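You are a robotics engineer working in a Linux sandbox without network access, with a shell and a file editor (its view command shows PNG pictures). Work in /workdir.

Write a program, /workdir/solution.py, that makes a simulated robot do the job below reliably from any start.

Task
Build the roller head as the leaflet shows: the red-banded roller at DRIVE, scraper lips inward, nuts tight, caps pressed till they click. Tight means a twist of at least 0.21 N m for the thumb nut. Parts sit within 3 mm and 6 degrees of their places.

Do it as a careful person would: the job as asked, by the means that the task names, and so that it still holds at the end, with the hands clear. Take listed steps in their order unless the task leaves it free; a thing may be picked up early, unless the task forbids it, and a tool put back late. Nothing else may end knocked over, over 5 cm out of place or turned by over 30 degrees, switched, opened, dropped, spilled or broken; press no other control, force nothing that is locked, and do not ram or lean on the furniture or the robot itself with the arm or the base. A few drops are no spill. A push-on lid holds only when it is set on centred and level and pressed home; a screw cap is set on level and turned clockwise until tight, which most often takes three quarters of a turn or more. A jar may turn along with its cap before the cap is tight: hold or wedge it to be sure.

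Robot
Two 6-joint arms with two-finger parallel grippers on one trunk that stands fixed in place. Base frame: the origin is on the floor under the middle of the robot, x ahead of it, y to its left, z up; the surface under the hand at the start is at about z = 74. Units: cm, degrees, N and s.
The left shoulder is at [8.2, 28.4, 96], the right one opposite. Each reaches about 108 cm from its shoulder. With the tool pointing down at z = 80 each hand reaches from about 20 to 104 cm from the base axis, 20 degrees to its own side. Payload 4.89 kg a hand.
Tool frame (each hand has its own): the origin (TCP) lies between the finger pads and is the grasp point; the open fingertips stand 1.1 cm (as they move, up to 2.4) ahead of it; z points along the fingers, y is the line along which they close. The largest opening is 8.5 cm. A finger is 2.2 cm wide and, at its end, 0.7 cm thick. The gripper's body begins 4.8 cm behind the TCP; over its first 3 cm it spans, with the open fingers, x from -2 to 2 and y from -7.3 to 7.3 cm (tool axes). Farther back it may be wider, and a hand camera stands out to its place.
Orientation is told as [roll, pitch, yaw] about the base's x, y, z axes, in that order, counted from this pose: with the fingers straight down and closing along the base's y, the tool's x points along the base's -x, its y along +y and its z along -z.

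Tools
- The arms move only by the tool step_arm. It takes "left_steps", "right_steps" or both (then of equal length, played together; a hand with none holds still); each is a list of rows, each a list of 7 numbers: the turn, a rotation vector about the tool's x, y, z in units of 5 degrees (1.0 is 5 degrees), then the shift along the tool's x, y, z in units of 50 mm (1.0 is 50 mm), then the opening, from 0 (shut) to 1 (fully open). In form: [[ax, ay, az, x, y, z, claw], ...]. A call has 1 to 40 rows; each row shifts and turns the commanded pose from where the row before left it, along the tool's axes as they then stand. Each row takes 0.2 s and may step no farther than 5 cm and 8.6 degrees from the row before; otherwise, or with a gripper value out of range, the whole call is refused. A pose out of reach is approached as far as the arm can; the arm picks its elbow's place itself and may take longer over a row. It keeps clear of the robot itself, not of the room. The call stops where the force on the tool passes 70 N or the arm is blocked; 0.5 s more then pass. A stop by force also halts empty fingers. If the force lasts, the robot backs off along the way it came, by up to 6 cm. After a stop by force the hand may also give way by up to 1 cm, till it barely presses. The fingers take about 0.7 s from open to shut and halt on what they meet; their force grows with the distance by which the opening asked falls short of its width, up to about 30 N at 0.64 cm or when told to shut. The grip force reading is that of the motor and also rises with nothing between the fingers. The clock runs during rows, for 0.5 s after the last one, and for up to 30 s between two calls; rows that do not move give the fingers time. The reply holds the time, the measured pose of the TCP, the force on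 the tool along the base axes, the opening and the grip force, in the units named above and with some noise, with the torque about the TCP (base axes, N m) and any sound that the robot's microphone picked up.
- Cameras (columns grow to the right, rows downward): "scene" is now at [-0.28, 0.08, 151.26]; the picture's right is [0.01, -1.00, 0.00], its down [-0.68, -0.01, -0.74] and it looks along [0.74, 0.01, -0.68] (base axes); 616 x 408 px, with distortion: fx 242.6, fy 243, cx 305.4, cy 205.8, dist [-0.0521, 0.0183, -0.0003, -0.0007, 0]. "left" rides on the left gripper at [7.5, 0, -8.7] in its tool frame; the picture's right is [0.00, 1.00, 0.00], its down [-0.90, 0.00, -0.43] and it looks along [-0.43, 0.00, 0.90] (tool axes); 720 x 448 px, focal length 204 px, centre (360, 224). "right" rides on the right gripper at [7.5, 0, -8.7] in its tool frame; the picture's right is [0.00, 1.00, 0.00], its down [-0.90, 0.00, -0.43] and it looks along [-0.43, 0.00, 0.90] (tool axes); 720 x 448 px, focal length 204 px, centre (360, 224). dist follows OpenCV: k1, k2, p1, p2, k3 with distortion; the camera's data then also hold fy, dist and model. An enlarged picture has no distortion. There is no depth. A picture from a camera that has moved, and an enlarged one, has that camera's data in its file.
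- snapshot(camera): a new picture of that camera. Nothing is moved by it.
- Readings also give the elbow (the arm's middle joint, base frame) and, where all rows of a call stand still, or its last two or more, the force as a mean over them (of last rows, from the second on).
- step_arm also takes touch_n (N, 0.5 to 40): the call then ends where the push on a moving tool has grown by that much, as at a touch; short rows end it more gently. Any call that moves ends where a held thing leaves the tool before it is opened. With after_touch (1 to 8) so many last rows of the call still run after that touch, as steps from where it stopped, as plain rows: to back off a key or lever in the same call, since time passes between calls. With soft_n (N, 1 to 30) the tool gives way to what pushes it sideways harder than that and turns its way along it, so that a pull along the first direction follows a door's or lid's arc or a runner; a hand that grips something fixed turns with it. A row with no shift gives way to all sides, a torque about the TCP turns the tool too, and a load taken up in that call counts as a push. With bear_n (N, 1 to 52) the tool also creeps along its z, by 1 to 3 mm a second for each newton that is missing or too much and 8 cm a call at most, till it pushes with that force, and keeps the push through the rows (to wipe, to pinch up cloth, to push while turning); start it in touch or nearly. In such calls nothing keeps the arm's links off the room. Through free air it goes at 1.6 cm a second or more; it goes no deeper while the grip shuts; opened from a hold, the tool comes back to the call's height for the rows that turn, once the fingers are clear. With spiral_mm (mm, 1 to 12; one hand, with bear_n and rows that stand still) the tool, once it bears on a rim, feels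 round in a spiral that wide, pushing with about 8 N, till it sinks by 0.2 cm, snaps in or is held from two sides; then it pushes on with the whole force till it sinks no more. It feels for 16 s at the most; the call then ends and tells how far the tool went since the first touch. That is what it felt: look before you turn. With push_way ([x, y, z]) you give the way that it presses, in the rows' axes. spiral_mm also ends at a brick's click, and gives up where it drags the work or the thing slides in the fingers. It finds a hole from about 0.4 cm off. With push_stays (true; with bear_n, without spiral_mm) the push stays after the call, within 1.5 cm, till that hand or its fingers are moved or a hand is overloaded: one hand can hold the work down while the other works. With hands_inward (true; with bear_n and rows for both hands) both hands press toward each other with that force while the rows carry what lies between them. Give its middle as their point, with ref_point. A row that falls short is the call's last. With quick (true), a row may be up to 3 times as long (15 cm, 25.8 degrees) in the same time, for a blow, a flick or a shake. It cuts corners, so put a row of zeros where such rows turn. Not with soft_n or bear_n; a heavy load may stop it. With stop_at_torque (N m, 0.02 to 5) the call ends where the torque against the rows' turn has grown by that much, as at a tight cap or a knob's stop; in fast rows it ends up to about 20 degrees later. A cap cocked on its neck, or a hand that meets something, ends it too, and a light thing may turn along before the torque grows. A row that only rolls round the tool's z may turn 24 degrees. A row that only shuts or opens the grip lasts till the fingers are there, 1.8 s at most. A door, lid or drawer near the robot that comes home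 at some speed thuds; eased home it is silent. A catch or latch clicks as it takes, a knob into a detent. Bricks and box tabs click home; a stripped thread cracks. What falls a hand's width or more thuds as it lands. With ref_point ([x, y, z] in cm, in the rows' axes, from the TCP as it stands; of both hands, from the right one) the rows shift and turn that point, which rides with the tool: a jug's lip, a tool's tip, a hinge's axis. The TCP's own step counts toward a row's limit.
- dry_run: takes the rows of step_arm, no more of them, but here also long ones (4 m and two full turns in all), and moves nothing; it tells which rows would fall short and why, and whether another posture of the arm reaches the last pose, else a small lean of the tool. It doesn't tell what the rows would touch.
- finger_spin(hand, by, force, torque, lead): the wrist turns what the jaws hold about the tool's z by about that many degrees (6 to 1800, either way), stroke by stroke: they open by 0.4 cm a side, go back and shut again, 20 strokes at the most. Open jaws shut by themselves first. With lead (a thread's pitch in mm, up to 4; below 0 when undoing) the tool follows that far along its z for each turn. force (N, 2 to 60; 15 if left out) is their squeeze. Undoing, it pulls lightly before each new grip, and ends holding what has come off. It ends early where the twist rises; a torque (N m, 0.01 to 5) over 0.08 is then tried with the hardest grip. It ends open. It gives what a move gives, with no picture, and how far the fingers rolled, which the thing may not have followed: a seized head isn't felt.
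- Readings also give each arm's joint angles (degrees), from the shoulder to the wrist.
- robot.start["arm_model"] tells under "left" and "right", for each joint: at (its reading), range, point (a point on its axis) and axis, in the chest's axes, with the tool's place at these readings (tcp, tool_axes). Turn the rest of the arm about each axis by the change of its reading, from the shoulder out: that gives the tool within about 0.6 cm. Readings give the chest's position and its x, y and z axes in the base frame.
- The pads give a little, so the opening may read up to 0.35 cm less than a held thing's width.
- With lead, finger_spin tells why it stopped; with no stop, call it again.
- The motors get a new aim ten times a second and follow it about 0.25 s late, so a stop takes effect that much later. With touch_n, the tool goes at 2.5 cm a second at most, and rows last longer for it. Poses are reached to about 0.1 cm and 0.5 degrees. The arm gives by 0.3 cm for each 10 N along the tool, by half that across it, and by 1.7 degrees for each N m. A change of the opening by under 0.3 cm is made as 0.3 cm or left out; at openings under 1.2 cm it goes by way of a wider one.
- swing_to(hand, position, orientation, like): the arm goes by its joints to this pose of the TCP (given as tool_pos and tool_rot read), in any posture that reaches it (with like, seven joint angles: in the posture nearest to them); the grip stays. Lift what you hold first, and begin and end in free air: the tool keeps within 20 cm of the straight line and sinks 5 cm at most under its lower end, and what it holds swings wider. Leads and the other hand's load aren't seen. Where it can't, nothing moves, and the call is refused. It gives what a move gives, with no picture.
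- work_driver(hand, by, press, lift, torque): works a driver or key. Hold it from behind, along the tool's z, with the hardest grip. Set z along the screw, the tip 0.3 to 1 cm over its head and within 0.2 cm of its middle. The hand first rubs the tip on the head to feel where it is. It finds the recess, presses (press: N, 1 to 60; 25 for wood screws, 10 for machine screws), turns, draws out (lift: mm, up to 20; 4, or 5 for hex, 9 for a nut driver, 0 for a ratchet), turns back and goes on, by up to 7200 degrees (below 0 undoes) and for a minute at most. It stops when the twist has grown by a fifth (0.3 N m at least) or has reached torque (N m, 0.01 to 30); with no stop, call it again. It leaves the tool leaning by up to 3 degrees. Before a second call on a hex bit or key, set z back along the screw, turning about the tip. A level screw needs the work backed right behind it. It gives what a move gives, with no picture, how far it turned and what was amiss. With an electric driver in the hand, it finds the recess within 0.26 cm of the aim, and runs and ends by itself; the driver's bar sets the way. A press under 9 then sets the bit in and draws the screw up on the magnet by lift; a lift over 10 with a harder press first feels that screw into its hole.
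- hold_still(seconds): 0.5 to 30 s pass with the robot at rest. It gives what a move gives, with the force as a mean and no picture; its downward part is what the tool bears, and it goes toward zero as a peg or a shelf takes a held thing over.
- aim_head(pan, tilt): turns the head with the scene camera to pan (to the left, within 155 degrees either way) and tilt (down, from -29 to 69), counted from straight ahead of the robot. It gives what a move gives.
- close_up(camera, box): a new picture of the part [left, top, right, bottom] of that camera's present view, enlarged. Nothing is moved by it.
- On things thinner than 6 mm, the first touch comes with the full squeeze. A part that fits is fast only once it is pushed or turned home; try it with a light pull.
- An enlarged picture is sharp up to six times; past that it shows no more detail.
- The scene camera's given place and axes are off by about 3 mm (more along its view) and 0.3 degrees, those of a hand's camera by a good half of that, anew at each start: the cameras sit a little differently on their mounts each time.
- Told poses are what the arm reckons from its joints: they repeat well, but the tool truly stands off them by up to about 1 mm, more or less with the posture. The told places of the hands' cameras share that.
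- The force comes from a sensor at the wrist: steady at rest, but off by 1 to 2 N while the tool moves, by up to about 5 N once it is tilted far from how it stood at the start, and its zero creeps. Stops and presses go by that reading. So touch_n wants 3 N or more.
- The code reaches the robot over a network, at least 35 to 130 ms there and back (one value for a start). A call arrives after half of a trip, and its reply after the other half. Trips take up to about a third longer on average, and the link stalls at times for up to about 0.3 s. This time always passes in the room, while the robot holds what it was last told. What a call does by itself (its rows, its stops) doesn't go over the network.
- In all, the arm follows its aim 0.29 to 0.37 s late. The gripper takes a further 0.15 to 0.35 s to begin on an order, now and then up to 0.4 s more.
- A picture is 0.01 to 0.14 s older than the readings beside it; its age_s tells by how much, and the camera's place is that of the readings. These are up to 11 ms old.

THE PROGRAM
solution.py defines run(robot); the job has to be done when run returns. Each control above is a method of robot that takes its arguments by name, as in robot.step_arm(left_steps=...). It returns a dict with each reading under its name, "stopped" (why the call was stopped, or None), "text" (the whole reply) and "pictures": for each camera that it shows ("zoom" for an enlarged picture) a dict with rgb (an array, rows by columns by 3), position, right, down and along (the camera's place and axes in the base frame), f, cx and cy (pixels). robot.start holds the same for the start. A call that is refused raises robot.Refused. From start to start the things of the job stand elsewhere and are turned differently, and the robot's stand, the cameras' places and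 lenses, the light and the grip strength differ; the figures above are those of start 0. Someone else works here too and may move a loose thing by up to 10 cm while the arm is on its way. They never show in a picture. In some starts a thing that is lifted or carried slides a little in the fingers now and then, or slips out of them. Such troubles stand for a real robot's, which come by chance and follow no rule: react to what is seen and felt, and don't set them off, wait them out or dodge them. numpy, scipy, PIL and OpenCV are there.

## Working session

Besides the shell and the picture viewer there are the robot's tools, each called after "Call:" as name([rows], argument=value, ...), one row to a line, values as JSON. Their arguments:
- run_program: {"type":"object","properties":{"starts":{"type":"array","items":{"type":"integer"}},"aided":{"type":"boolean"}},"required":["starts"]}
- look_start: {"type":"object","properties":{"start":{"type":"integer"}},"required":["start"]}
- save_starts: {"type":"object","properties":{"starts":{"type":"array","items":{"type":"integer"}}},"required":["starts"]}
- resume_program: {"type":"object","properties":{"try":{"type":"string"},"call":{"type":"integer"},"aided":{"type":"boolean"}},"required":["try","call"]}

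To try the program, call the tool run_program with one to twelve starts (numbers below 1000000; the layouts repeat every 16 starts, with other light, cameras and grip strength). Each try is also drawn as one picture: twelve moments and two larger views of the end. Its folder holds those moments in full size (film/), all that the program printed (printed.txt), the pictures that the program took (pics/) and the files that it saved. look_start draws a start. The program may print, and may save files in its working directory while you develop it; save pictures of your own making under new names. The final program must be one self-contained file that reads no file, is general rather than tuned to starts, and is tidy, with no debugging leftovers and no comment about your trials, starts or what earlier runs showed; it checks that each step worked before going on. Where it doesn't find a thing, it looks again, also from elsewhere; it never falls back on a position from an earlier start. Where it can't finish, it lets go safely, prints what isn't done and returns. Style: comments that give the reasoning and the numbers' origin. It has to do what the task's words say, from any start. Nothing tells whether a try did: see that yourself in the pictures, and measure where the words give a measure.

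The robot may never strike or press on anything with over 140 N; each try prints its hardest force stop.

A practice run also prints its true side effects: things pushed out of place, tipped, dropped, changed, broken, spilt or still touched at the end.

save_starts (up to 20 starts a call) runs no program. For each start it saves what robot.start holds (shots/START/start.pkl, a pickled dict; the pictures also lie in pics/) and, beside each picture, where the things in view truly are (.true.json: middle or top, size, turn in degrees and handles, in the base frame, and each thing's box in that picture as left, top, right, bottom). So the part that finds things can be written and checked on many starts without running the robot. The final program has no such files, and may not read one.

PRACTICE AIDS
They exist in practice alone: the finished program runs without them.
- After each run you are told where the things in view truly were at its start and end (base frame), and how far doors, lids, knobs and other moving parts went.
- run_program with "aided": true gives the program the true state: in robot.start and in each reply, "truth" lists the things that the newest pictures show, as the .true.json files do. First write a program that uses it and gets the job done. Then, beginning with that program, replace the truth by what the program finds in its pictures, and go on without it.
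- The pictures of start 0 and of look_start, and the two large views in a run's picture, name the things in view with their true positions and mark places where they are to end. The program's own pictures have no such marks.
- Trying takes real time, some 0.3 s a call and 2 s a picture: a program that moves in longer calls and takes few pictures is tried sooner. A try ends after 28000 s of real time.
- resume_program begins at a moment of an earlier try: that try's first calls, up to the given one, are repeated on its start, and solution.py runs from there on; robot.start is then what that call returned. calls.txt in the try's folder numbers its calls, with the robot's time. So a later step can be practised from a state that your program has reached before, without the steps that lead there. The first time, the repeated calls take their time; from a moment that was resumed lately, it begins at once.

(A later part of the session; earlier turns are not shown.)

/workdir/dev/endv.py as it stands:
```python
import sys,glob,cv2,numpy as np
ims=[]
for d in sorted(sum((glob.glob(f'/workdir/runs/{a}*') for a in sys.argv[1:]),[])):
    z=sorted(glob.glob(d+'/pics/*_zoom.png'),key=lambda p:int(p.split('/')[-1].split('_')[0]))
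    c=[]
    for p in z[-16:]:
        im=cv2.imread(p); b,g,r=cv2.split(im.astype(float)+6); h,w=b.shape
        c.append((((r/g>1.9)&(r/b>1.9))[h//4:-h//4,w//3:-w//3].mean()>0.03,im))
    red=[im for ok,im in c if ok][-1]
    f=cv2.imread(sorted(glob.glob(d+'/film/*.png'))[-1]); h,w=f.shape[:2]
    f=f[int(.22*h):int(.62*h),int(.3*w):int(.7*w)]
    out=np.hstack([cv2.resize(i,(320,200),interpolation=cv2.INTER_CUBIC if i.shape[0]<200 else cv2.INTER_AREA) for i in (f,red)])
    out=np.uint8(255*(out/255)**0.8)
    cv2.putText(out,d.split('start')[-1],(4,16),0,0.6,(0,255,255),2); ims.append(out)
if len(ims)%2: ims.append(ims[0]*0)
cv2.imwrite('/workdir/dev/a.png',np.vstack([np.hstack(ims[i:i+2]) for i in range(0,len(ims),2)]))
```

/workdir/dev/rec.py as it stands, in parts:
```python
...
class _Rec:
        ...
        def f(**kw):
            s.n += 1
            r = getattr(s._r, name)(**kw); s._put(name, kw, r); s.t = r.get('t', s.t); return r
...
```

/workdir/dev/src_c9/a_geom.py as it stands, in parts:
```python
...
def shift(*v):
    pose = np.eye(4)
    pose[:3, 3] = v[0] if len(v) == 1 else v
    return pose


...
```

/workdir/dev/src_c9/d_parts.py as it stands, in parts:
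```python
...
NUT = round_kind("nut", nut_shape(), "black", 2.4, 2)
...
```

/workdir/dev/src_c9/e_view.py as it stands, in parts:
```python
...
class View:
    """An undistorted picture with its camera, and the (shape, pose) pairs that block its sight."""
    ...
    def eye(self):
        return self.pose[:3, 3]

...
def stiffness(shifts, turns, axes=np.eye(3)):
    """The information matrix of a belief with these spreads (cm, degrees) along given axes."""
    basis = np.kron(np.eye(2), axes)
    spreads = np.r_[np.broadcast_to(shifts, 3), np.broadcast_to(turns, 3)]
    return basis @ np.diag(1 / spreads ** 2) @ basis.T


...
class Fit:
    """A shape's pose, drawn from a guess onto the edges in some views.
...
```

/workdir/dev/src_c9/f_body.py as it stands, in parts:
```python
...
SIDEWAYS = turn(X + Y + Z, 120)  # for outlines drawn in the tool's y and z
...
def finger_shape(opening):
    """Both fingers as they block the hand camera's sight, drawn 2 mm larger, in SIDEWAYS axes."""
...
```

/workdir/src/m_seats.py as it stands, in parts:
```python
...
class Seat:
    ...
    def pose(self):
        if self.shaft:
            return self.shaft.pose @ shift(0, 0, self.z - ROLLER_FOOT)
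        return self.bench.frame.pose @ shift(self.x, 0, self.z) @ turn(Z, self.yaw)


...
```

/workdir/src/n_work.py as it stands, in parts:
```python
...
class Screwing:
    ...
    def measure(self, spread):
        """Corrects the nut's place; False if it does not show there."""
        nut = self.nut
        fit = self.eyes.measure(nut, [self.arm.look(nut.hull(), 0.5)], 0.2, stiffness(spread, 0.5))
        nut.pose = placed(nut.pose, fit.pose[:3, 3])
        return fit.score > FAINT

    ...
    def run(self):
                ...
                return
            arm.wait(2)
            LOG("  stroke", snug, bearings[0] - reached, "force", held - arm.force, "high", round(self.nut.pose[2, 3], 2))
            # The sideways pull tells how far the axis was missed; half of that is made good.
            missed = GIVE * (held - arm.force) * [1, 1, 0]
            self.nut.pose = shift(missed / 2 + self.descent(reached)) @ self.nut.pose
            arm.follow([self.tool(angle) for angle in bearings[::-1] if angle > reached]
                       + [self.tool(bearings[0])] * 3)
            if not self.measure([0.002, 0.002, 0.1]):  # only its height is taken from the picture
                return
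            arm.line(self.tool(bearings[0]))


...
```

```bash
cd /workdir && cat dev/xlib.py | head -60; sed -n 1,30p dev/x7.py; grep -n "^class Fit\b" -A32 src/*.py | cut -d- -f3- | head -60; cat runs/037_start1023/pics/553_zoom.json
```

```text
import numpy as np, time, os, sys, pickle
VERB=False
from scipy.spatial.transform import Rotation as Rot
R0=np.diag([-1.,1,-1])
def rpy2R(r): return Rot.from_euler('xyz',r,degrees=True).as_matrix()@R0
def R2rpy(R): return Rot.from_matrix(R@R0).as_euler('xyz',degrees=True)
def Rz(a): return Rot.from_euler('z',a,degrees=True).as_matrix()
def Ry(a): return Rot.from_euler('y',a,degrees=True).as_matrix()
def Rx(a): return Rot.from_euler('x',a,degrees=True).as_matrix()
def down(yaw,tilt=0): return Rz(yaw)@Ry(tilt)@R0
class X:
    def __init__(s,robot):
        s.r=robot; s.last=robot.start
        s.claw={h:min(1,s.last[h+'_opening']/8.5) for h in('left','right')}
    def pose(s,h): return np.array(s.last[h+'_tool_pos']),rpy2R(s.last[h+'_tool_rot'])
    def rows(s,h,wps,step=4.5,ang=8,claw=None):
        p,R=s.pose(h); out=[]
        if claw is not None: s.claw[h]=claw
        for q,Q in wps:
            q=np.array(q,float); Q=R if Q is None else Q
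            rv=Rot.from_matrix(R.T@Q).as_rotvec()
            n=int(max(1,np.ceil(np.linalg.norm(q-p)/step),np.ceil(np.degrees(np.linalg.norm(rv))/ang)))
            d=(q-p)/n; dR=Rot.from_rotvec(rv/n).as_matrix()
            for i in range(n):
                out.append([*(np.degrees(rv/n)/5),*(R.T@d/5),s.claw[h]]); R=R@dR
            p=q
        return [[float(x) for x in r] for r in out]
    def go(s,h,*wps,step=4.5,ang=8,claw=None,**kw):
        rows=s.rows(h,wps,step,ang,claw)
        for i in range(0,len(rows),40):
            t=time.time()
            s.last=s.r.step_arm(**{h+'_steps':rows[i:i+40]},**kw)
            if s.last['stopped']: break
        l=s.last
        if VERB: print(f"go {h} n={len(rows)} t={l['t']} real={time.time()-t:.2f} want={np.round(wps[-1][0],2)} got={l[h+'_tool_pos']} rot={l[h+'_tool_rot']} F={l[h+'_contact_force']} T={l[h+'_ft_torque']} op={l[h+'_opening']} gf={l[h+'_grip_force']} pics={list(l.get('pictures',{}))} stop={l['stopped']}")
        return l
    def cam(s,h):
        p,R=s.pose(h)
        a=np.radians(25.54)
        C=R@np.array([[0,1,0],[-np.cos(a),0,-np.sin(a)],[-np.sin(a),0,np.cos(a)]]).T
        return p+R@[7.5,0,-8.7],C
    def zoom(s,h,pt,z=6):
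        c,C=s.cam(h); v=C.T@(np.array(pt)-c); u=360+204*v[0]/v[2]; w=224+204*v[1]/v[2]
        W,H=360/z,224/z
        u=np.clip(u,W,720-W); w=np.clip(w,H,448-H)
        t=time.time()
        r=s.r.close_up(camera=h,box=[float(u-W),float(w-H),float(u+W),float(w+H)])
        p=r['pictures']['zoom']
        return p
    def look(s,h,pt,R,dist,z=6,safe=97):
        a=np.radians(25.54)
        p=np.array(pt)-R@(np.array([7.5,0,-8.7])+dist*np.array([-np.sin(a),0,np.cos(a)]))
        p0,_=s.pose(h)
        s.go(h,([p0[0],p0[1],max(safe,p0[2])],None),([p[0],p[1],max(safe,p[2])],R),(p,R))
        return s.zoom(h,pt,z)
    def grip(s,h,w,n=1):
        s.claw[h]=float(np.clip(w/8.5,0,1))
        l=s.last=s.r.step_arm(**{h+'_steps':[[0,0,0,0,0,0,s.claw[h]]]*n})
        print(f"grip {h} {w} t={l['t']} got={l[h+'_tool_pos']} F={l[h+'_contact_force']} T={l[h+'_ft_torque']} op={l[h+'_opening']} gf={l[h+'_grip_force']} stop={l['stopped']}")
        return l
exec(open('/workdir/dev/env.py').read())
run,a,b=sys.argv[1],int(sys.argv[2]),int(sys.argv[3]); hand=sys.argv[4]
out=[]
for name,kw,r,k in recs(run):
    if k>b: break
    if k<a or 't' not in r: continue
    tool=tool_pose(r,hand)
    nuts=[t for t in r.get('truth',[]) if t['name']=='thumb nut' and np.linalg.norm(np.array(t['centre'])-tool[:3,3])<4]
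    out.append(f"{k}:{bearing(tool[:3,1]):.0f} n{nuts[0]['yaw'] if nuts else 0:.0f} {r[hand+'_ft_torque'][2]:.2f} o{r[hand+'_opening']:.2f} g{r[hand+'_grip_force']:.0f}")
print(' | '.join(out))
src/e_view.py:138:class Fit:
    """A shape's pose, drawn from a guess onto the edges in some views.

    Every edge sample is shared softly among the picture edges near it, and the pull narrows
    from about slack (cm) to one pixel.  score is the share of samples that end on an edge,
    share the part of the outline that could be seen, and information what the pictures tell.
    """

    def __init__(self, shape, guess, views, slack, belief, limit=500):
        self.pose, self.score, self.share = guess, 0.0, 0.0
        self.information = np.zeros((6, 6))
        scales = [view.scale(guess[:3, 3]) for view in views]
        while True:
            spreads = [max(1.0, slack * scale) for scale in scales]
            if not self._settle(shape, views, spreads, guess, belief, limit):
                self.score = 0.0
                return
            if max(spreads) <= 1.0:
                return
            slack *= 0.55

    def _settle(self, shape, views, spreads, guess, belief, limit):
        blocks, shares = [], []
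        for view, spread in zip(views, spreads):
            points, pixels, normals, share = view.outline(shape, self.pose, limit)
            shares.append(share)
            if len(points) > 12:
                level = int(np.clip(np.log2(spread / 1.5), 0, 3))
                blocks.append((view.rates(points, normals, self.pose[:3, 3]),
                               *view.edges_across(pixels, normals, level,
                                                  int(3 * spread / 2 ** level) + 1), spread))
        self.share = max(shares)
        if not blocks:
{"position": [81.75, -0.87, 97.94], "right": [-0.7454, 0.6666, 0.0027], "down": [0.5438, 0.6056, 0.581], "along": [0.3857, 0.4345, -0.8139], "f": 1224.3, "cx": 396.0, "cy": -2.8, "age_s": 0.106}
```

```bash
cd /workdir && cat dev/env.py | head -40; grep -n "^class View" -A32 src/e_view.py | cut -d- -f2-; grep -n "^def stiffness" -A8 src/*.py | cut -d- -f3-; grep -n "def view(" -A18 src/i*.py src/h*.py | cut -d- -f3- | head -50
```

```text
import glob,pickle,json,sys,time,os
import numpy as np
np.set_printoptions(precision=2, suppress=True, linewidth=200)
def LOG(*a): print(*a)
for _f in sorted(glob.glob('/workdir/src/*.py')): exec(compile(open(_f).read(),_f,'exec'))
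def records(d):
    if not os.path.isdir(d): d=sorted(glob.glob(f'/workdir/runs/{d}')or glob.glob(f'/workdir/runs/{d}*'))[-1]
    f=open(d+'/rec.pkl','rb')
    while True:
        try: yield pickle.load(f)[:3]
        except (EOFError,pickle.UnpicklingError): return
def decoded(r): return {**r,'pictures':{k:{**p,'rgb':cv2.imdecode(p['rgb'],1)[...,::-1].copy()} for k,p in r['pictures'].items()}}
def overlay(v,things,k=1,gamma=1,col=(0,0,255)):
    im=cv2.resize(np.uint8(255*(v.rgb[...,::-1]/255)**gamma),None,fx=k,fy=k,interpolation=cv2.INTER_CUBIC)
    for shape,pose in things:
        for p in v.outline(shape,pose,600)[1]: cv2.circle(im,tuple(np.round(((p+.5)*k-.5)*8).astype(int)),5,col,-1,cv2.LINE_AA,3)
    return im
def grid(ims,cols,out='dev/a.png',size=None):
    w,h=size or (max(i.shape[1] for i in ims),max(i.shape[0] for i in ims)); o=[]
    for i in ims:
        k=min(w/i.shape[1],h/i.shape[0]); i=cv2.resize(i,None,fx=k,fy=k,interpolation=cv2.INTER_AREA if k<1 else cv2.INTER_CUBIC)[:h,:w]
        c=np.zeros((h,w,3),np.uint8); c[:i.shape[0],:i.shape[1]]=i; o.append(c)
    while len(o)%cols: o.append(o[0]*0)
    cv2.imwrite(out,np.vstack([np.hstack(o[i:i+cols]) for i in range(0,len(o),cols)]))
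def loadviews(d):
    T,S=pickle.load(open(sorted(glob.glob(f'/workdir/runs/{d}')or glob.glob(f'/workdir/runs/{d}*'))[-1]+'/views.pkl','rb'))
    for e in S:
        e['view']=View(cv2.imdecode(e['png'],1),e['pose'],e['f'],e['c'],[(finger_shape(8.5),e['tool']@SIDEWAYS)] if 'tool' in e else [])
    return T,S
KINDS={'roller head frame':FRAME,'bronze bush':BUSH,'idle roller':IDLE,'drive roller':DRIVE,'roller scraper':SCRAPER,'bearing plate':PLATE,'thumb nut':NUT,'nylon gear':GEAR,'chain sprocket':SPROCKET,'green shaft cap':GREEN_CAP,'red shaft cap':RED_CAP}
def truepose(t):
    k=KINDS[t['name']]; R=turn(Z,t['yaw']); c=(k.hull.min(0)+k.hull.max(0))/2
    return shift(t['centre'])@R@shift(-c)
BYNAME={k.name:k for k in (*FIXTURES,FRAME,*PARTS)}
class FakeLink:
    def __init__(s,start): s.robot=s; s.start=start; s.reply=dict(start)
def loadbench(n):
    o,T,_=pickle.load(open(f'/workdir/dev/benches/{n}.pkl','rb')); b=Bench(); b.outline=o; b.things=[Thing(BYNAME[k],p,True) for k,p,_ in T]
    link=FakeLink(pickle.load(open(f'/workdir/shots/{n}/start.pkl','rb')))
    return b,[Arm(link,h,b) for h in HANDS]
14:class View:
    """An undistorted picture with its camera, and the (shape, pose) pairs that block its sight."""

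    def __init__(self, rgb, pose, focal, centre, blockers=()):
        self.rgb, self.focal, self.centre = rgb, focal, np.array(centre, float)
        self.pose, self.blockers = pose, list(blockers)
        self.size = np.array(rgb.shape[1::-1])
        self._slopes = {}

    @property
    def eye(self):
        return self.pose[:3, 3]

    def project(self, points):
        local = (np.asarray(points, float) - self.eye) @ self.pose[:3, :3]
        return local[..., :2] / np.maximum(local[..., 2:], 0.5) * self.focal + self.centre

    def scale(self, point):
        """Pixels per cm at a point."""
        return self.focal / max((point - self.eye) @ self.pose[:3, 2], 0.5)

    def rays(self, pixels):
        flat = (np.asarray(pixels, float) - self.centre) / self.focal
        return np.concatenate([flat, np.ones_like(flat[..., :1])], -1) @ self.pose[:3, :3].T

    def at_height(self, pixels, z):
        rays = self.rays(pixels)
        return self.eye + rays * (z - self.eye[2]) / np.minimum(rays[..., 2:], -0.02)

    def around(self, point, radius, scale=np.inf):
        """The piece that shows radius cm round a point, at no more than scale pixels per cm."""
        centre, half = self.project(point), 1.3 * radius * self.scale(point) + 8
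        low = np.clip(centre - half, 0, self.size - 16).astype(int)
src/e_view.py:123:def stiffness(shifts, turns, axes=np.eye(3)):
    """The information matrix of a belief with these spreads (cm, degrees) along given axes."""
    basis = np.kron(np.eye(2), axes)
    spreads = np.r_[np.broadcast_to(shifts, 3), np.broadcast_to(turns, 3)]
    return basis @ np.diag(1 / spreads ** 2) @ basis.T


def nudged(pose, change):
    return placed(turn(change[3:]) @ pose, pose[:3, 3] + change[:3])
src/h_arm.py:264:    def view(self, pose):
        """The whole field of the hand camera with the tool at a pose."""
        base = self.link.robot.start["pictures"][self.hand]
        return View(base["rgb"], pose @ self.lens, base["f"], (base["cx"], base["cy"]),
                    [(finger_shape(round(self.opening, 1)), pose @ SIDEWAYS)])

    def look(self, points, margin=1.0):
        """A close-up from the hand camera of these points and margin cm round them."""
        whole = self.view(self.pose)
        pixels = np.clip(whole.project(points), 0, whole.size)
        span = np.ptp(pixels, axis=0) + 2 * margin * whole.scale(np.mean(points, 0))
        half = whole.size / 2 * np.clip((span / whole.size).max(), 1 / 6, 1)
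        middle = np.clip((pixels.min(0) + pixels.max(0)) / 2, half, whole.size - half)
        box = np.r_[middle - half, middle + half].tolist()
        picture = self.link.call("close_up", camera=self.hand, box=box)["pictures"]["zoom"]
        return View(picture["rgb"], whole.pose, picture["f"],
                    (picture["cx"] - 0.5, picture["cy"] - 0.5), whole.blockers)
```

```bash
cd /workdir && cat > dev/x8.py <<'E'
exec(open('/workdir/dev/env.py').read())
def load(i):
    d=json.load(open(f'/workdir/runs/037_start1023/pics/{i}_zoom.json')); im=cv2.imread(f'/workdir/runs/037_start1023/pics/{i}_zoom.png')[...,::-1].copy()
    P=np.eye(4); P[:3,:3]=np.array([d['right'],d['down'],d['along']]).T; P[:3,3]=d['position']
    # the tool from the camera
    a=np.radians(25.54); L=np.eye(4); L[:3,:3]=np.array([[0,1,0],[-np.cos(a),0,-np.sin(a)],[-np.sin(a),0,np.cos(a)]]).T; L[:3,3]=[7.5,0,-8.7]
    T=P@np.linalg.inv(L)
    return View(im,P,d['f'],(d['cx']-.5,d['cy']-.5),[(finger_shape(4.0),T@SIDEWAYS)]),T
for i in [534,544,553,584,593,603,612,621,631,640,670,679,708,717,746,755,783]:
    v,T=load(i)
    z=T[2,3]
    best=max((Fit(NUT.shape,shift(87.9,6.0,h),[v],p,stiffness(0.15,0.5)) for h in (87.2,87.5,87.8,88.1) for p in (0.05,0.2)),key=lambda f:f.score)
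    print(i,'tcp',T[:3,3],'free fit',best.pose[:3,3],round(best.score,2),'tcp-nut',T[:3,3]-best.pose[:3,3])
v,T=load(553); b=max((Fit(NUT.shape,shift(87.9,6.0,h),[v],p,stiffness(0.15,0.5)) for h in (87.5,87.8,88.1) for p in (0.05,0.2)),key=lambda f:f.score)
for d in (0,0.05,0.1,0.15,0.2,0.3):
    print(d,[round(max(Fit(NUT.shape,shift(d*np.cos(a),d*np.sin(a),0)@b.pose,[v],p,stiffness([0.002,0.002,0.1],0.5)).score for p in (0.05,0.2)),2) for a in np.radians([0,45,90,135,180,225,270,315])])
E
python dev/x8.py
```

```text
534 tcp [87.58  5.77 90.78] free fit [87.83  5.73 88.41] 0.59 tcp-nut [-0.25  0.04  2.36]
544 tcp [87.68  5.81 90.74] free fit [87.84  5.75 88.34] 0.61 tcp-nut [-0.16  0.06  2.4 ]
553 tcp [87.67  5.77 90.67] free fit [87.81  5.75 88.31] 0.61 tcp-nut [-0.15  0.03  2.36]
584 tcp [87.71  5.77 90.74] free fit [87.83  5.73 88.26] 0.6 tcp-nut [-0.11  0.04  2.48]
593 tcp [87.73  5.76 90.61] free fit [87.8   5.72 88.23] 0.59 tcp-nut [-0.07  0.04  2.39]
603 tcp [87.71  5.64 90.55] free fit [87.79  5.71 88.18] 0.6 tcp-nut [-0.08 -0.07  2.37]
612 tcp [87.77  5.68 90.52] free fit [87.83  5.72 88.12] 0.57 tcp-nut [-0.06 -0.04  2.4 ]
621 tcp [87.74  5.65 90.45] free fit [87.83  5.76 88.05] 0.61 tcp-nut [-0.08 -0.11  2.41]
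631 tcp [87.72  5.7  90.44] free fit [87.8   5.74 88.03] 0.56 tcp-nut [-0.08 -0.04  2.41]
640 tcp [87.76  5.68 90.32] free fit [87.8   5.71 87.99] 0.58 tcp-nut [-0.04 -0.03  2.33]
670 tcp [87.58  5.83 90.3 ] free fit [87.79  5.73 87.94] 0.58 tcp-nut [-0.21  0.1   2.36]
679 tcp [87.65  5.72 90.24] free fit [87.8   5.73 87.88] 0.58 tcp-nut [-0.15 -0.02  2.37]
708 tcp [87.61  5.85 90.24] free fit [87.8   5.77 87.82] 0.55 tcp-nut [-0.2   0.08  2.41]
717 tcp [87.65  5.81 90.17] free fit [87.73  5.74 87.85] 0.55 tcp-nut [-0.08  0.07  2.32]
746 tcp [87.54  5.73 90.07] free fit [87.79  5.76 87.74] 0.55 tcp-nut [-0.25 -0.02  2.33]
755 tcp [87.55  5.78 90.02] free fit [87.77  5.73 87.73] 0.57 tcp-nut [-0.22  0.04  2.28]
783 tcp [87.57  5.77 90.09] free fit [87.74  5.71 87.76] 0.55 tcp-nut [-0.17  0.06  2.33]
0 [np.float64(0.61), np.float64(0.61), np.float64(0.61), np.float64(0.61), np.float64(0.61), np.float64(0.61), np.float64(0.61), np.float64(0.61)]
0.05 [np.float64(0.51), np.float64(0.59), np.float64(0.5), np.float64(0.46), np.float64(0.53), np.float64(0.57), np.float64(0.57), np.float64(0.5)]
0.1 [np.float64(0.39), np.float64(0.55), np.float64(0.38), np.float64(0.3), np.float64(0.39), np.float64(0.53), np.float64(0.44), np.float64(0.33)]
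0.15 [np.float64(0.33), np.float64(0.5), np.float64(0.31), np.float64(0.26), np.float64(0.29), np.float64(0.49), np.float64(0.33), np.float64(0.27)]
0.2 [np.float64(0.29), np.float64(0.46), np.float64(0.29), np.float64(0.2), np.float64(0.25), np.float64(0.44), np.float64(0.27), np.float64(0.21)]
0.3 [np.float64(0.14), np.float64(0.41), np.float64(0.2), np.float64(0.06), np.float64(0.1), np.float64(0.35), np.float64(0.15), np.float64(0.09)]
```

```bash
cd /workdir && python - <<'E'
p='src/n_work.py'; s=open(p).read()
a="""            if not self.measure([0.002, 0.002, 0.1]):  # only its height is taken from the picture
                return
"""
b="""            # Only its height is taken from the picture, unless it does not show on the axis that was felt.
            if not self.measure([0.002, 0.002, 0.1]) and not self.measure(0.1):
                return
"""
assert s.count(a)==1
open(p,'w').write(s.replace(a,b))
E
dev/build.sh final && awk 'length>110' solution.py | wc -l && diff dev/final_v2.py solution.py; cp solution.py dev/final_v3.py; python -m pyflakes solution.py 2>&1 | head; sed -n 1,60p solution.py
```

```text
2880 solution.py
0
2493c2493,2494
<             if not self.measure([0.002, 0.002, 0.1]):  # only its height is taken from the picture
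---
>             # Only its height is taken from the picture, unless it does not show on the axis that was felt.
>             if not self.measure([0.002, 0.002, 0.1]) and not self.measure(0.1):
python3.13: No module named pyflakes
"""Builds the roller head of the leaflet from its loose parts.

Every thing is a small model of edges and solids.  The head camera finds the things by their
colour, and the hand cameras measure them from near by fitting the edges to close-ups.  A grasp
is chosen so that it suits both the place where a part lies and its seat; if none does, the
part is set down on the way.  Seat and grasp are measured again just before a part goes on, and
it goes on by touch.  Each part is then looked at, each nut's twist is read, and each cap must
be heard to click.  After any setback the hands are freed and the table is looked over anew.

Lengths are in cm, angles in degrees, forces in N.
"""

import contextlib
import copy
import functools
import itertools

import cv2
import numpy as np
from scipy.spatial.transform import Rotation


# ---------------------------------------------------------------------------
# Poses, as 4 x 4 matrices
# ---------------------------------------------------------------------------

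X, Y, Z = np.eye(3)
HANDS = ("left", "right")
DOWN = np.diag([-1.0, 1.0, -1.0, 1.0])  # the tool's axes at roll, pitch, yaw 0


def unit(v):
    v = np.asarray(v, float)
    return v / np.maximum(np.linalg.norm(v, axis=-1, keepdims=True), 1e-12)


def shift(*v):
    pose = np.eye(4)
    pose[:3, 3] = v[0] if len(v) == 1 else v
    return pose


def turn(axis, degrees=None):
    """A turn about the origin: axis and angle, or one rotation vector in degrees."""
    vector = np.asarray(axis, float) if degrees is None else unit(axis) * degrees
    pose = np.eye(4)
    pose[:3, :3] = cv2.Rodrigues(np.radians(vector))[0]
    return pose


def turn_about(point, axis, degrees=None):
    return shift(point) @ turn(axis, degrees) @ shift(-np.asarray(point))


def turn_onto(a, b):
    """The shortest turn that takes direction a to direction b."""
    a, b = unit(a), unit(b)
    axis = np.cross(a, b)
    if np.linalg.norm(axis) < 1e-9:
        axis = np.cross(a, X if abs(a[0]) < 0.9 else Y)
```

Call:
run_program(starts=[1024,1025,1026,1027,1028,1029,1030,1031])

```text
start 1024: the program ran to its end; ended at 1307 s after 693 calls; force stops 0; side effects: none; picture: runs/039_start1024/film.png
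truly, at the start (base frame, cm): roller head frame middle [83.6, 3.6, 81.3], turned -92.0 degrees; bronze bush middle [74.9, 47.8, 74.9], turned -94.0 degrees; bronze bush middle [76.9, 16.8, 74.9], turned -173.0 degrees; bronze bush middle [78.1, 38.8, 75.7], turned 80.0 degrees; bronze bush middle [69.4, 28.9, 74.9], turned -98.0 degrees; idle roller middle [90.1, 44.8, 82.3], turned 27.0 degrees; roller scraper middle [84.2, 39.6, 79.6], turned -90.0 degrees; nylon gear middle [70.9, 4.6, 74.7], turned 125.0 degrees; drive roller middle [101.7, 35.9, 82.2], turned 124.0 degrees; roller scraper middle [83.8, 34.2, 79.6], turned 28.0 degrees; nylon gear middle [85.2, -25.8, 75.5], turned -80.0 degrees; bearing plate middle [93.7, -24.5, 76.3], turned -90.0 degrees; chain sprocket middle [83.8, -44.3, 74.7], turned 35.0 degrees; thumb nut middle [78.7, -14.6, 75.6], turned -32.0 degrees; green shaft cap middle [68.8, -24.3, 74.7], turned 66.0 degrees; thumb nut middle [75.5, -5.0, 74.8], turned 2.0 degrees
truly, at the end (base frame, cm): roller head frame middle [83.6, 3.6, 81.3], turned -92.0 degrees; bronze bush middle [83.5, 1.0, 87.1], turned 159.0 degrees; bronze bush middle [83.7, 6.3, 76.1], turned 154.0 degrees; bronze bush middle [83.7, 6.2, 87.1], turned 17.0 degrees; bronze bush middle [83.5, 1.0, 76.1], turned -130.0 degrees; idle roller middle [83.7, 6.3, 82.9], turned -48.0 degrees; roller scraper middle [83.3, -3.5, 81.0], turned 87.0 degrees; nylon gear middle [83.7, 6.3, 88.7], turned 43.0 degrees; drive roller middle [83.5, 1.1, 83.6], turned 101.0 degrees; roller scraper middle [83.9, 10.7, 81.0], turned -92.0 degrees; nylon gear middle [83.5, 1.1, 88.7], turned 10.0 degrees; bearing plate middle [83.6, 3.6, 86.7], turned -93.0 degrees; chain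 sprocket middle [83.5, 1.0, 90.1], turned 101.0 degrees; thumb nut middle [83.2, -4.4, 88.0], turned 41.0 degrees; green shaft cap middle [83.7, 6.3, 90.2], turned 80.0 degrees; thumb nut middle [83.9, 11.6, 88.0], turned -44.0 degrees
The roller head is built.

start 1025: the program ran to its end; ended at 1510 s after 817 calls; force stops 0; side effects: none; picture: runs/039_start1025/film.png
truly, at the start (base frame, cm): roller head frame middle [77.1, -2.5, 81.3], turned -168.0 degrees; bronze bush middle [68.7, 46.4, 74.9], turned 46.0 degrees; bronze bush middle [88.2, 44.3, 74.9], turned 21.0 degrees; bronze bush middle [85.1, 49.7, 74.9], turned -127.0 degrees; bronze bush middle [83.8, 18.6, 75.7], turned -75.0 degrees; idle roller middle [92.6, 45.1, 76.7], turned -14.0 degrees; roller scraper middle [78.6, 34.9, 79.6], turned 79.0 degrees; nylon gear middle [102.5, -34.0, 74.7], turned 97.0 degrees; drive roller middle [98.7, 27.7, 82.2], turned 30.0 degrees; roller scraper middle [80.0, 22.6, 79.6], turned -92.0 degrees; nylon gear middle [78.7, -30.0, 75.5], turned -90.0 degrees; bearing plate middle [88.7, -29.5, 76.3], turned -90.0 degrees; chain sprocket middle [64.4, -39.7, 74.7], turned -51.0 degrees; thumb nut middle [75.1, -12.7, 74.8], turned 138.0 degrees; green shaft cap middle [71.9, -29.3, 75.5], turned -45.0 degrees; thumb nut middle [65.8, -28.3, 74.8], turned 56.0 degrees
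truly, at the end (base frame, cm): roller head frame middle [77.1, -2.5, 81.3], turned -168.0 degrees; bronze bush middle [79.6, -2.0, 87.1], turned 27.0 degrees; bronze bush middle [74.5, -3.0, 87.1], turned -14.0 degrees; bronze bush middle [79.7, -2.0, 76.1], turned -175.0 degrees; idle roller middle [79.7, -2.0, 82.9], turned -78.0 degrees; roller scraper middle [84.1, -1.1, 81.0], turned -169.0 degrees; nylon gear middle [74.6, -3.0, 88.7], turned 92.0 degrees; drive roller middle [74.5, -3.0, 83.6], turned 3.0 degrees; roller scraper middle [70.1, -3.9, 81.0], turned 12.0 degrees; nylon gear middle [79.7, -1.9, 88.7], turned -78.0 degrees; bearing plate middle [77.0, -2.5, 86.7], turned 11.0 degrees; chain sprocket middle [74.6, -3.0, 90.1], turned 3.0 degrees; thumb nut middle [69.3, -4.1, 88.0], turned 92.0 degrees; green shaft cap middle [79.7, -2.0, 90.2], turned -33.0 degrees; thumb nut middle [84.9, -0.9, 88.0], turned 72.0 degrees; red shaft cap middle [74.5, -3.0, 91.6], turned -85.0 degrees
Setback: the fingers missed the bush.
Setback: the plate slipped out of the fingers.
The roller head is built.

start 1026: the program ran to its end; ended at 1590 s after 829 calls; force stops 0; side effects: none; picture: runs/039_start1026/film.png
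truly, at the start (base frame, cm): roller head frame middle [76.6, 0.1, 81.3], turned 151.0 degrees; bronze bush middle [77.2, 37.0, 75.7], turned -96.0 degrees; bronze bush middle [98.4, 30.7, 74.9], turned -111.0 degrees; bronze bush middle [76.4, 21.1, 75.7], turned -143.0 degrees; bronze bush middle [64.2, 32.9, 74.9], turned 7.0 degrees; idle roller middle [95.7, 41.6, 81.5], turned -109.0 degrees; roller scraper middle [79.3, 44.4, 78.8], turned 22.0 degrees; nylon gear middle [89.3, -51.1, 74.7], turned 154.0 degrees; drive roller middle [97.2, 15.6, 76.5], turned -173.0 degrees; roller scraper middle [75.7, 31.3, 79.6], turned 89.0 degrees; nylon gear middle [78.2, -34.4, 75.5], turned -11.0 degrees; bearing plate middle [88.7, -29.5, 76.3], turned -90.0 degrees; chain sprocket middle [69.5, -40.0, 75.5], turned 9.0 degrees; thumb nut middle [72.8, -12.2, 74.8], turned 37.0 degrees; green shaft cap middle [64.0, -30.7, 74.7], turned 102.0 degrees; thumb nut middle [62.6, -22.7, 74.8], turned -53.0 degrees
truly, at the end (base frame, cm): roller head frame middle [76.6, 0.1, 81.3], turned 151.0 degrees; bronze bush middle [74.3, 1.3, 87.1], turned -77.0 degrees; bronze bush middle [78.8, -1.2, 76.1], turned -76.0 degrees; bronze bush middle [74.3, 1.3, 76.1], turned -164.0 degrees; bronze bush middle [78.8, -1.2, 87.1], turned -111.0 degrees; idle roller middle [78.8, -1.2, 82.9], turned -148.0 degrees; roller scraper middle [82.9, -3.4, 81.0], turned 152.0 degrees; nylon gear middle [74.3, 1.3, 88.7], turned 54.0 degrees; drive roller middle [74.3, 1.3, 83.6], turned 143.0 degrees; roller scraper middle [70.3, 3.5, 81.0], turned -29.0 degrees; nylon gear middle [78.8, -1.2, 88.7], turned 33.0 degrees; bearing plate middle [76.6, 0.0, 86.7], turned -29.0 degrees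; chain sprocket middle [74.4, 1.3, 90.1], turned 53.0 degrees; thumb nut middle [69.6, 3.9, 88.0], turned 13.0 degrees; green shaft cap middle [78.8, -1.2, 90.2], turned 90.0 degrees; thumb nut middle [83.6, -3.8, 88.0], turned -63.0 degrees
Setback: the bush slipped out of the fingers.
Setback: the fingers missed the bush.
Setback: the gear slipped out of the fingers.
Setback: the gear slipped out of the fingers.
The roller head is built.

start 1027: the program ran to its end; ended at 1599 s after 878 calls; force stops 0; side effects: none; picture: runs/039_start1027/film.png
truly, at the start (base frame, cm): roller head frame middle [80.7, -12.8, 81.3], turned -176.0 degrees; bronze bush middle [64.3, -1.0, 74.9], turned 52.0 degrees; bronze bush middle [76.2, 5.5, 75.7], turned -68.0 degrees; bronze bush middle [73.1, 18.9, 75.7], turned 120.0 degrees; bronze bush middle [80.3, 32.2, 74.9], turned 101.0 degrees; idle roller middle [97.4, 16.9, 81.5], turned 180.0 degrees; roller scraper middle [85.4, 28.5, 79.6], turned -78.0 degrees; nylon gear middle [92.5, -24.2, 75.1], turned 115.0 degrees; drive roller middle [93.0, -7.0, 76.5], turned -166.0 degrees; roller scraper middle [84.5, 13.1, 79.6], turned 113.0 degrees; nylon gear middle [81.0, -40.9, 75.5], turned -75.0 degrees; bearing plate middle [88.7, -39.5, 76.3], turned -90.0 degrees; chain sprocket middle [83.9, -55.3, 74.7], turned 160.0 degrees; thumb nut middle [65.3, -21.4, 74.8], turned 174.0 degrees; green shaft cap middle [73.5, -41.1, 75.5], turned 18.0 degrees; thumb nut middle [64.5, -32.2, 74.8], turned -66.0 degrees
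truly, at the end (base frame, cm): roller head frame middle [80.7, -12.8, 81.3], turned -176.0 degrees; bronze bush middle [83.3, -12.6, 76.1], turned 71.0 degrees; bronze bush middle [78.1, -12.9, 76.1], turned -70.0 degrees; bronze bush middle [83.3, -12.6, 87.1], turned -91.0 degrees; bronze bush middle [78.1, -12.9, 87.1], turned 74.0 degrees; idle roller middle [83.3, -12.6, 82.9], turned 157.0 degrees; roller scraper middle [87.8, -12.3, 81.0], turned -177.0 degrees; nylon gear middle [83.3, -12.6, 88.7], turned 67.0 degrees; drive roller middle [78.1, -13.0, 83.6], turned 19.0 degrees; roller scraper middle [73.6, -13.2, 81.0], turned 4.0 degrees; nylon gear middle [78.1, -12.9, 88.7], turned -72.0 degrees; bearing plate middle [80.7, -12.8, 86.7], turned 3.0 degrees; chain sprocket middle [78.1, -12.9, 90.1], turned -161.0 degrees; thumb nut middle [72.7, -13.3, 88.0], turned 155.0 degrees; green shaft cap middle [83.3, -12.6, 90.2], turned 40.0 degrees; thumb nut middle [88.7, -12.3, 88.0], turned -60.0 degrees
Setback: the bush slipped out of the fingers.
Setback: the sprocket slipped out of the fingers.
The roller head is built.

start 1028: the program ran to its end; ended at 1457 s after 837 calls; force stops 0; side effects: none; picture: runs/039_start1028/film.png
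truly, at the start (base frame, cm): roller head frame middle [82.3, -7.7, 81.3], turned 0.0 degrees; bronze bush middle [67.2, -5.7, 74.9], turned 14.0 degrees; bronze bush middle [66.2, 0.8, 74.9], turned 10.0 degrees; bronze bush middle [89.2, 2.9, 74.9], turned 155.0 degrees; bronze bush middle [86.9, 30.9, 75.7], turned -68.0 degrees; idle roller middle [96.8, 20.7, 81.5], turned -135.0 degrees; roller scraper middle [78.5, 28.9, 79.6], turned -113.0 degrees; nylon gear middle [85.7, -18.2, 74.7], turned 115.0 degrees; drive roller middle [89.2, 13.5, 83.2], turned -90.0 degrees; roller scraper middle [81.1, 13.4, 79.6], turned 128.0 degrees; nylon gear middle [78.7, -40.0, 75.5], turned -90.0 degrees; bearing plate middle [88.7, -39.5, 76.3], turned -90.0 degrees; chain sprocket middle [67.6, -18.4, 74.7], turned 58.0 degrees; thumb nut middle [63.4, -26.4, 74.8], turned -128.0 degrees; green shaft cap middle [68.3, -45.6, 75.5], turned -73.0 degrees; thumb nut middle [64.4, -38.8, 74.8], turned -113.0 degrees
truly, at the end (base frame, cm): roller head frame middle [82.3, -7.7, 81.3], turned 0.0 degrees; bronze bush middle [79.7, -7.7, 76.1], turned 15.0 degrees; bronze bush middle [84.8, -7.7, 76.1], turned 25.0 degrees; bronze bush middle [79.7, -7.7, 87.1], turned -175.0 degrees; bronze bush middle [84.9, -7.6, 87.1], turned -98.0 degrees; idle roller middle [79.7, -7.8, 82.9], turned -165.0 degrees; roller scraper middle [89.4, -7.7, 81.0], turned -180.0 degrees; nylon gear middle [79.7, -7.7, 88.7], turned 104.0 degrees; drive roller middle [84.9, -7.6, 83.6], turned -112.0 degrees; roller scraper middle [75.1, -7.7, 81.0], turned 1.0 degrees; nylon gear middle [84.9, -7.6, 88.7], turned -114.0 degrees; bearing plate middle [82.3, -7.7, 86.7], turned 1.0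 degrees; chain sprocket middle [84.9, -7.6, 90.1], turned 68.0 degrees; thumb nut middle [74.3, -7.7, 88.0], turned -140.0 degrees; green shaft cap middle [79.7, -7.8, 90.2], turned -43.0 degrees; thumb nut middle [90.3, -7.6, 88.0], turned -95.0 degrees
Setback: the fingers missed the bush.
The roller head is built.

start 1029: the program ran to its end; ended at 1470 s after 760 calls; force stops 0; side effects: none; picture: runs/039_start1029/film.png
truly, at the start (base frame, cm): roller head frame middle [79.0, 8.8, 81.3], turned 73.0 degrees; bronze bush middle [70.7, 56.6, 74.9], turned -60.0 degrees; bronze bush middle [92.6, 14.0, 74.9], turned -142.0 degrees; bronze bush middle [67.4, 19.2, 74.9], turned 8.0 degrees; idle roller middle [92.8, 47.5, 82.3], turned -90.0 degrees; roller scraper middle [83.0, 47.4, 79.6], turned -84.0 degrees; nylon gear middle [92.6, -0.9, 74.7], turned -80.0 degrees; drive roller middle [101.4, 38.9, 76.5], turned -65.0 degrees; roller scraper middle [76.5, 43.1, 79.6], turned 23.0 degrees; nylon gear middle [80.9, -22.1, 75.5], turned -92.0 degrees; bearing plate middle [90.9, -22.0, 76.3], turned -92.0 degrees; chain sprocket middle [82.6, -32.3, 75.5], turned 104.0 degrees; thumb nut middle [65.0, -7.3, 74.8], turned -170.0 degrees; green shaft cap middle [74.4, -22.4, 75.5], turned 0.0 degrees; thumb nut middle [70.2, -18.7, 75.6], turned 162.0 degrees; red shaft cap middle [75.0, -33.2, 75.5], turned 169.0 degrees
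truly, at the end (base frame, cm): roller head frame middle [79.0, 8.8, 81.3], turned 73.0 degrees; bronze bush middle [79.8, 11.3, 87.1], turned -106.0 degrees; bronze bush middle [78.2, 6.3, 76.1], turned 7.0 degrees; idle roller middle [78.2, 6.3, 82.9], turned -107.0 degrees; roller scraper middle [81.1, 15.6, 81.0], turned -107.0 degrees; nylon gear middle [78.2, 6.3, 88.7], turned -17.0 degrees; drive roller middle [79.8, 11.3, 83.6], turned -121.0 degrees; roller scraper middle [76.9, 1.9, 81.0], turned 73.0 degrees; nylon gear middle [79.8, 11.3, 88.7], turned -29.0 degrees; bearing plate middle [79.0, 8.8, 86.7], turned -107.0 degrees; chain sprocket middle [79.8, 11.3, 90.1], turned 149.0 degrees; thumb nut middle [76.7, 1.1, 88.0], turned 175.0 degrees; green shaft cap middle [78.2, 6.3, 90.2], turned 57.0 degrees; thumb nut middle [81.3, 16.5, 88.0], turned 120.0 degrees; red shaft cap middle [79.8, 11.3, 91.6], turned 108.0 degrees
The roller head is built.

start 1030: the program ran to its end; ended at 1732 s after 1023 calls; force stops 0; side effects: none; picture: runs/039_start1030/film.png
truly, at the start (base frame, cm): roller head frame middle [90.1, -8.2, 81.3], turned -59.0 degrees; bronze bush middle [98.0, 38.4, 74.9], turned 14.0 degrees; bronze bush middle [69.1, 12.1, 74.9], turned 22.0 degrees; bronze bush middle [70.5, 19.9, 74.9], turned 93.0 degrees; idle roller middle [94.2, 29.0, 82.5], turned -90.0 degrees; roller scraper middle [82.6, 36.4, 79.6], turned 59.0 degrees; nylon gear middle [74.9, 2.9, 74.7], turned -130.0 degrees; drive roller middle [103.6, 25.8, 82.2], turned -93.0 degrees; roller scraper middle [84.2, 18.6, 79.6], turned -90.0 degrees; nylon gear middle [84.7, -31.5, 75.5], turned 33.0 degrees; bearing plate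 middle [93.7, -34.5, 76.3], turned -90.0 degrees; chain sprocket middle [86.7, -49.7, 74.7], turned 90.0 degrees; thumb nut middle [74.7, -8.7, 74.8], turned 98.0 degrees; green shaft cap middle [76.3, -37.2, 75.5], turned -169.0 degrees; thumb nut middle [76.9, -28.1, 75.6], turned -48.0 degrees; red shaft cap middle [69.1, -44.8, 74.7], turned -155.0 degrees
truly, at the end (base frame, cm): roller head frame middle [90.1, -8.2, 81.3], turned -59.0 degrees; bronze bush middle [88.7, -6.0, 87.1], turned -59.0 degrees; bronze bush middle [91.4, -10.4, 76.1], turned 8.0 degrees; bronze bush middle [88.7, -5.9, 76.1], turned 139.0 degrees; idle roller middle [88.7, -6.0, 82.9], turned -119.0 degrees; roller scraper middle [93.7, -14.3, 81.0], turned 121.0 degrees; nylon gear middle [88.7, -6.0, 88.7], turned 151.0 degrees; drive roller middle [91.4, -10.4, 83.6], turned -121.0 degrees; roller scraper middle [86.4, -2.1, 81.0], turned -59.0 degrees; nylon gear middle [91.4, -10.5, 88.7], turned -32.0 degrees; bearing plate middle [90.0, -8.2, 86.7], turned 121.0 degrees; chain sprocket middle [91.4, -10.4, 90.1], turned 59.0 degrees; thumb nut middle [86.0, -1.3, 88.0], turned 109.0 degrees; green shaft cap middle [88.7, -6.0, 90.2], turned -138.0 degrees; thumb nut middle [94.2, -15.1, 88.0], turned -27.0 degrees; red shaft cap middle [91.4, -10.4, 91.6], turned -127.0 degrees
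The roller head is built.

start 1031: the program ran to its end; ended at 1497 s after 757 calls; force stops 0; side effects: none; picture: runs/039_start1031/film.png
truly, at the start (base frame, cm): roller head frame middle [81.7, -3.8, 81.3], turned -89.0 degrees; bronze bush middle [64.2, 13.2, 74.9], turned 39.0 degrees; bronze bush middle [96.0, 3.4, 74.9], turned 83.0 degrees; bronze bush middle [66.4, 35.9, 74.9], turned -36.0 degrees; bronze bush middle [65.3, 24.1, 74.9], turned 87.0 degrees; idle roller middle [106.9, 39.3, 76.5], turned -58.0 degrees; roller scraper middle [86.3, 34.7, 79.6], turned 83.0 degrees; nylon gear middle [69.7, 0.9, 74.7], turned 116.0 degrees; drive roller middle [101.7, 30.1, 76.5], turned 20.0 degrees; roller scraper middle [78.7, 27.7, 79.6], turned -143.0 degrees; nylon gear middle [79.1, -37.7, 75.5], turned -88.0 degrees; bearing plate middle [89.1, -36.9, 76.3], turned -88.0 degrees; chain sprocket middle [71.1, -51.3, 75.3], turned -26.0 degrees; thumb nut middle [68.5, -10.1, 74.8], turned -179.0 degrees; green shaft cap middle [62.0, -31.1, 74.7], turned 75.0 degrees; thumb nut middle [70.5, -34.7, 75.6], turned -88.0 degrees
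truly, at the end (base frame, cm): roller head frame middle [81.7, -3.8, 81.3], turned -89.0 degrees; bronze bush middle [81.6, -1.2, 76.1], turned 41.0 degrees; bronze bush middle [81.7, -6.5, 76.1], turned 70.0 degrees; bronze bush middle [81.6, -1.2, 87.1], turned 69.0 degrees; bronze bush middle [81.7, -6.4, 87.1], turned 58.0 degrees; idle roller middle [81.6, -1.2, 82.9], turned -45.0 degrees; roller scraper middle [81.8, -11.0, 81.0], turned 91.0 degrees; nylon gear middle [81.6, -1.2, 88.7], turned 135.0 degrees; drive roller middle [81.7, -6.5, 83.6], turned -142.0 degrees; roller scraper middle [81.6, 3.3, 81.0], turned -89.0 degrees; nylon gear middle [81.7, -6.5, 88.7], turned -54.0 degrees; bearing plate middle [81.6, -3.8, 86.7], turned 91.0 degrees; chain sprocket middle [81.8, -6.5, 90.1], turned 38.0 degrees; thumb nut middle [81.6, 4.2, 88.0], turned 174.0 degrees; green shaft cap middle [81.6, -1.2, 90.2], turned 165.0 degrees; thumb nut middle [81.8, -11.8, 88.0], turned -98.0 degrees
Setback: the bush is no longer where it was.
Setback: the idle roller slipped out of the fingers.
The roller head is built.
```

```bash
cd /workdir && python dev/endv.py 039
```

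```text
(no output)
```

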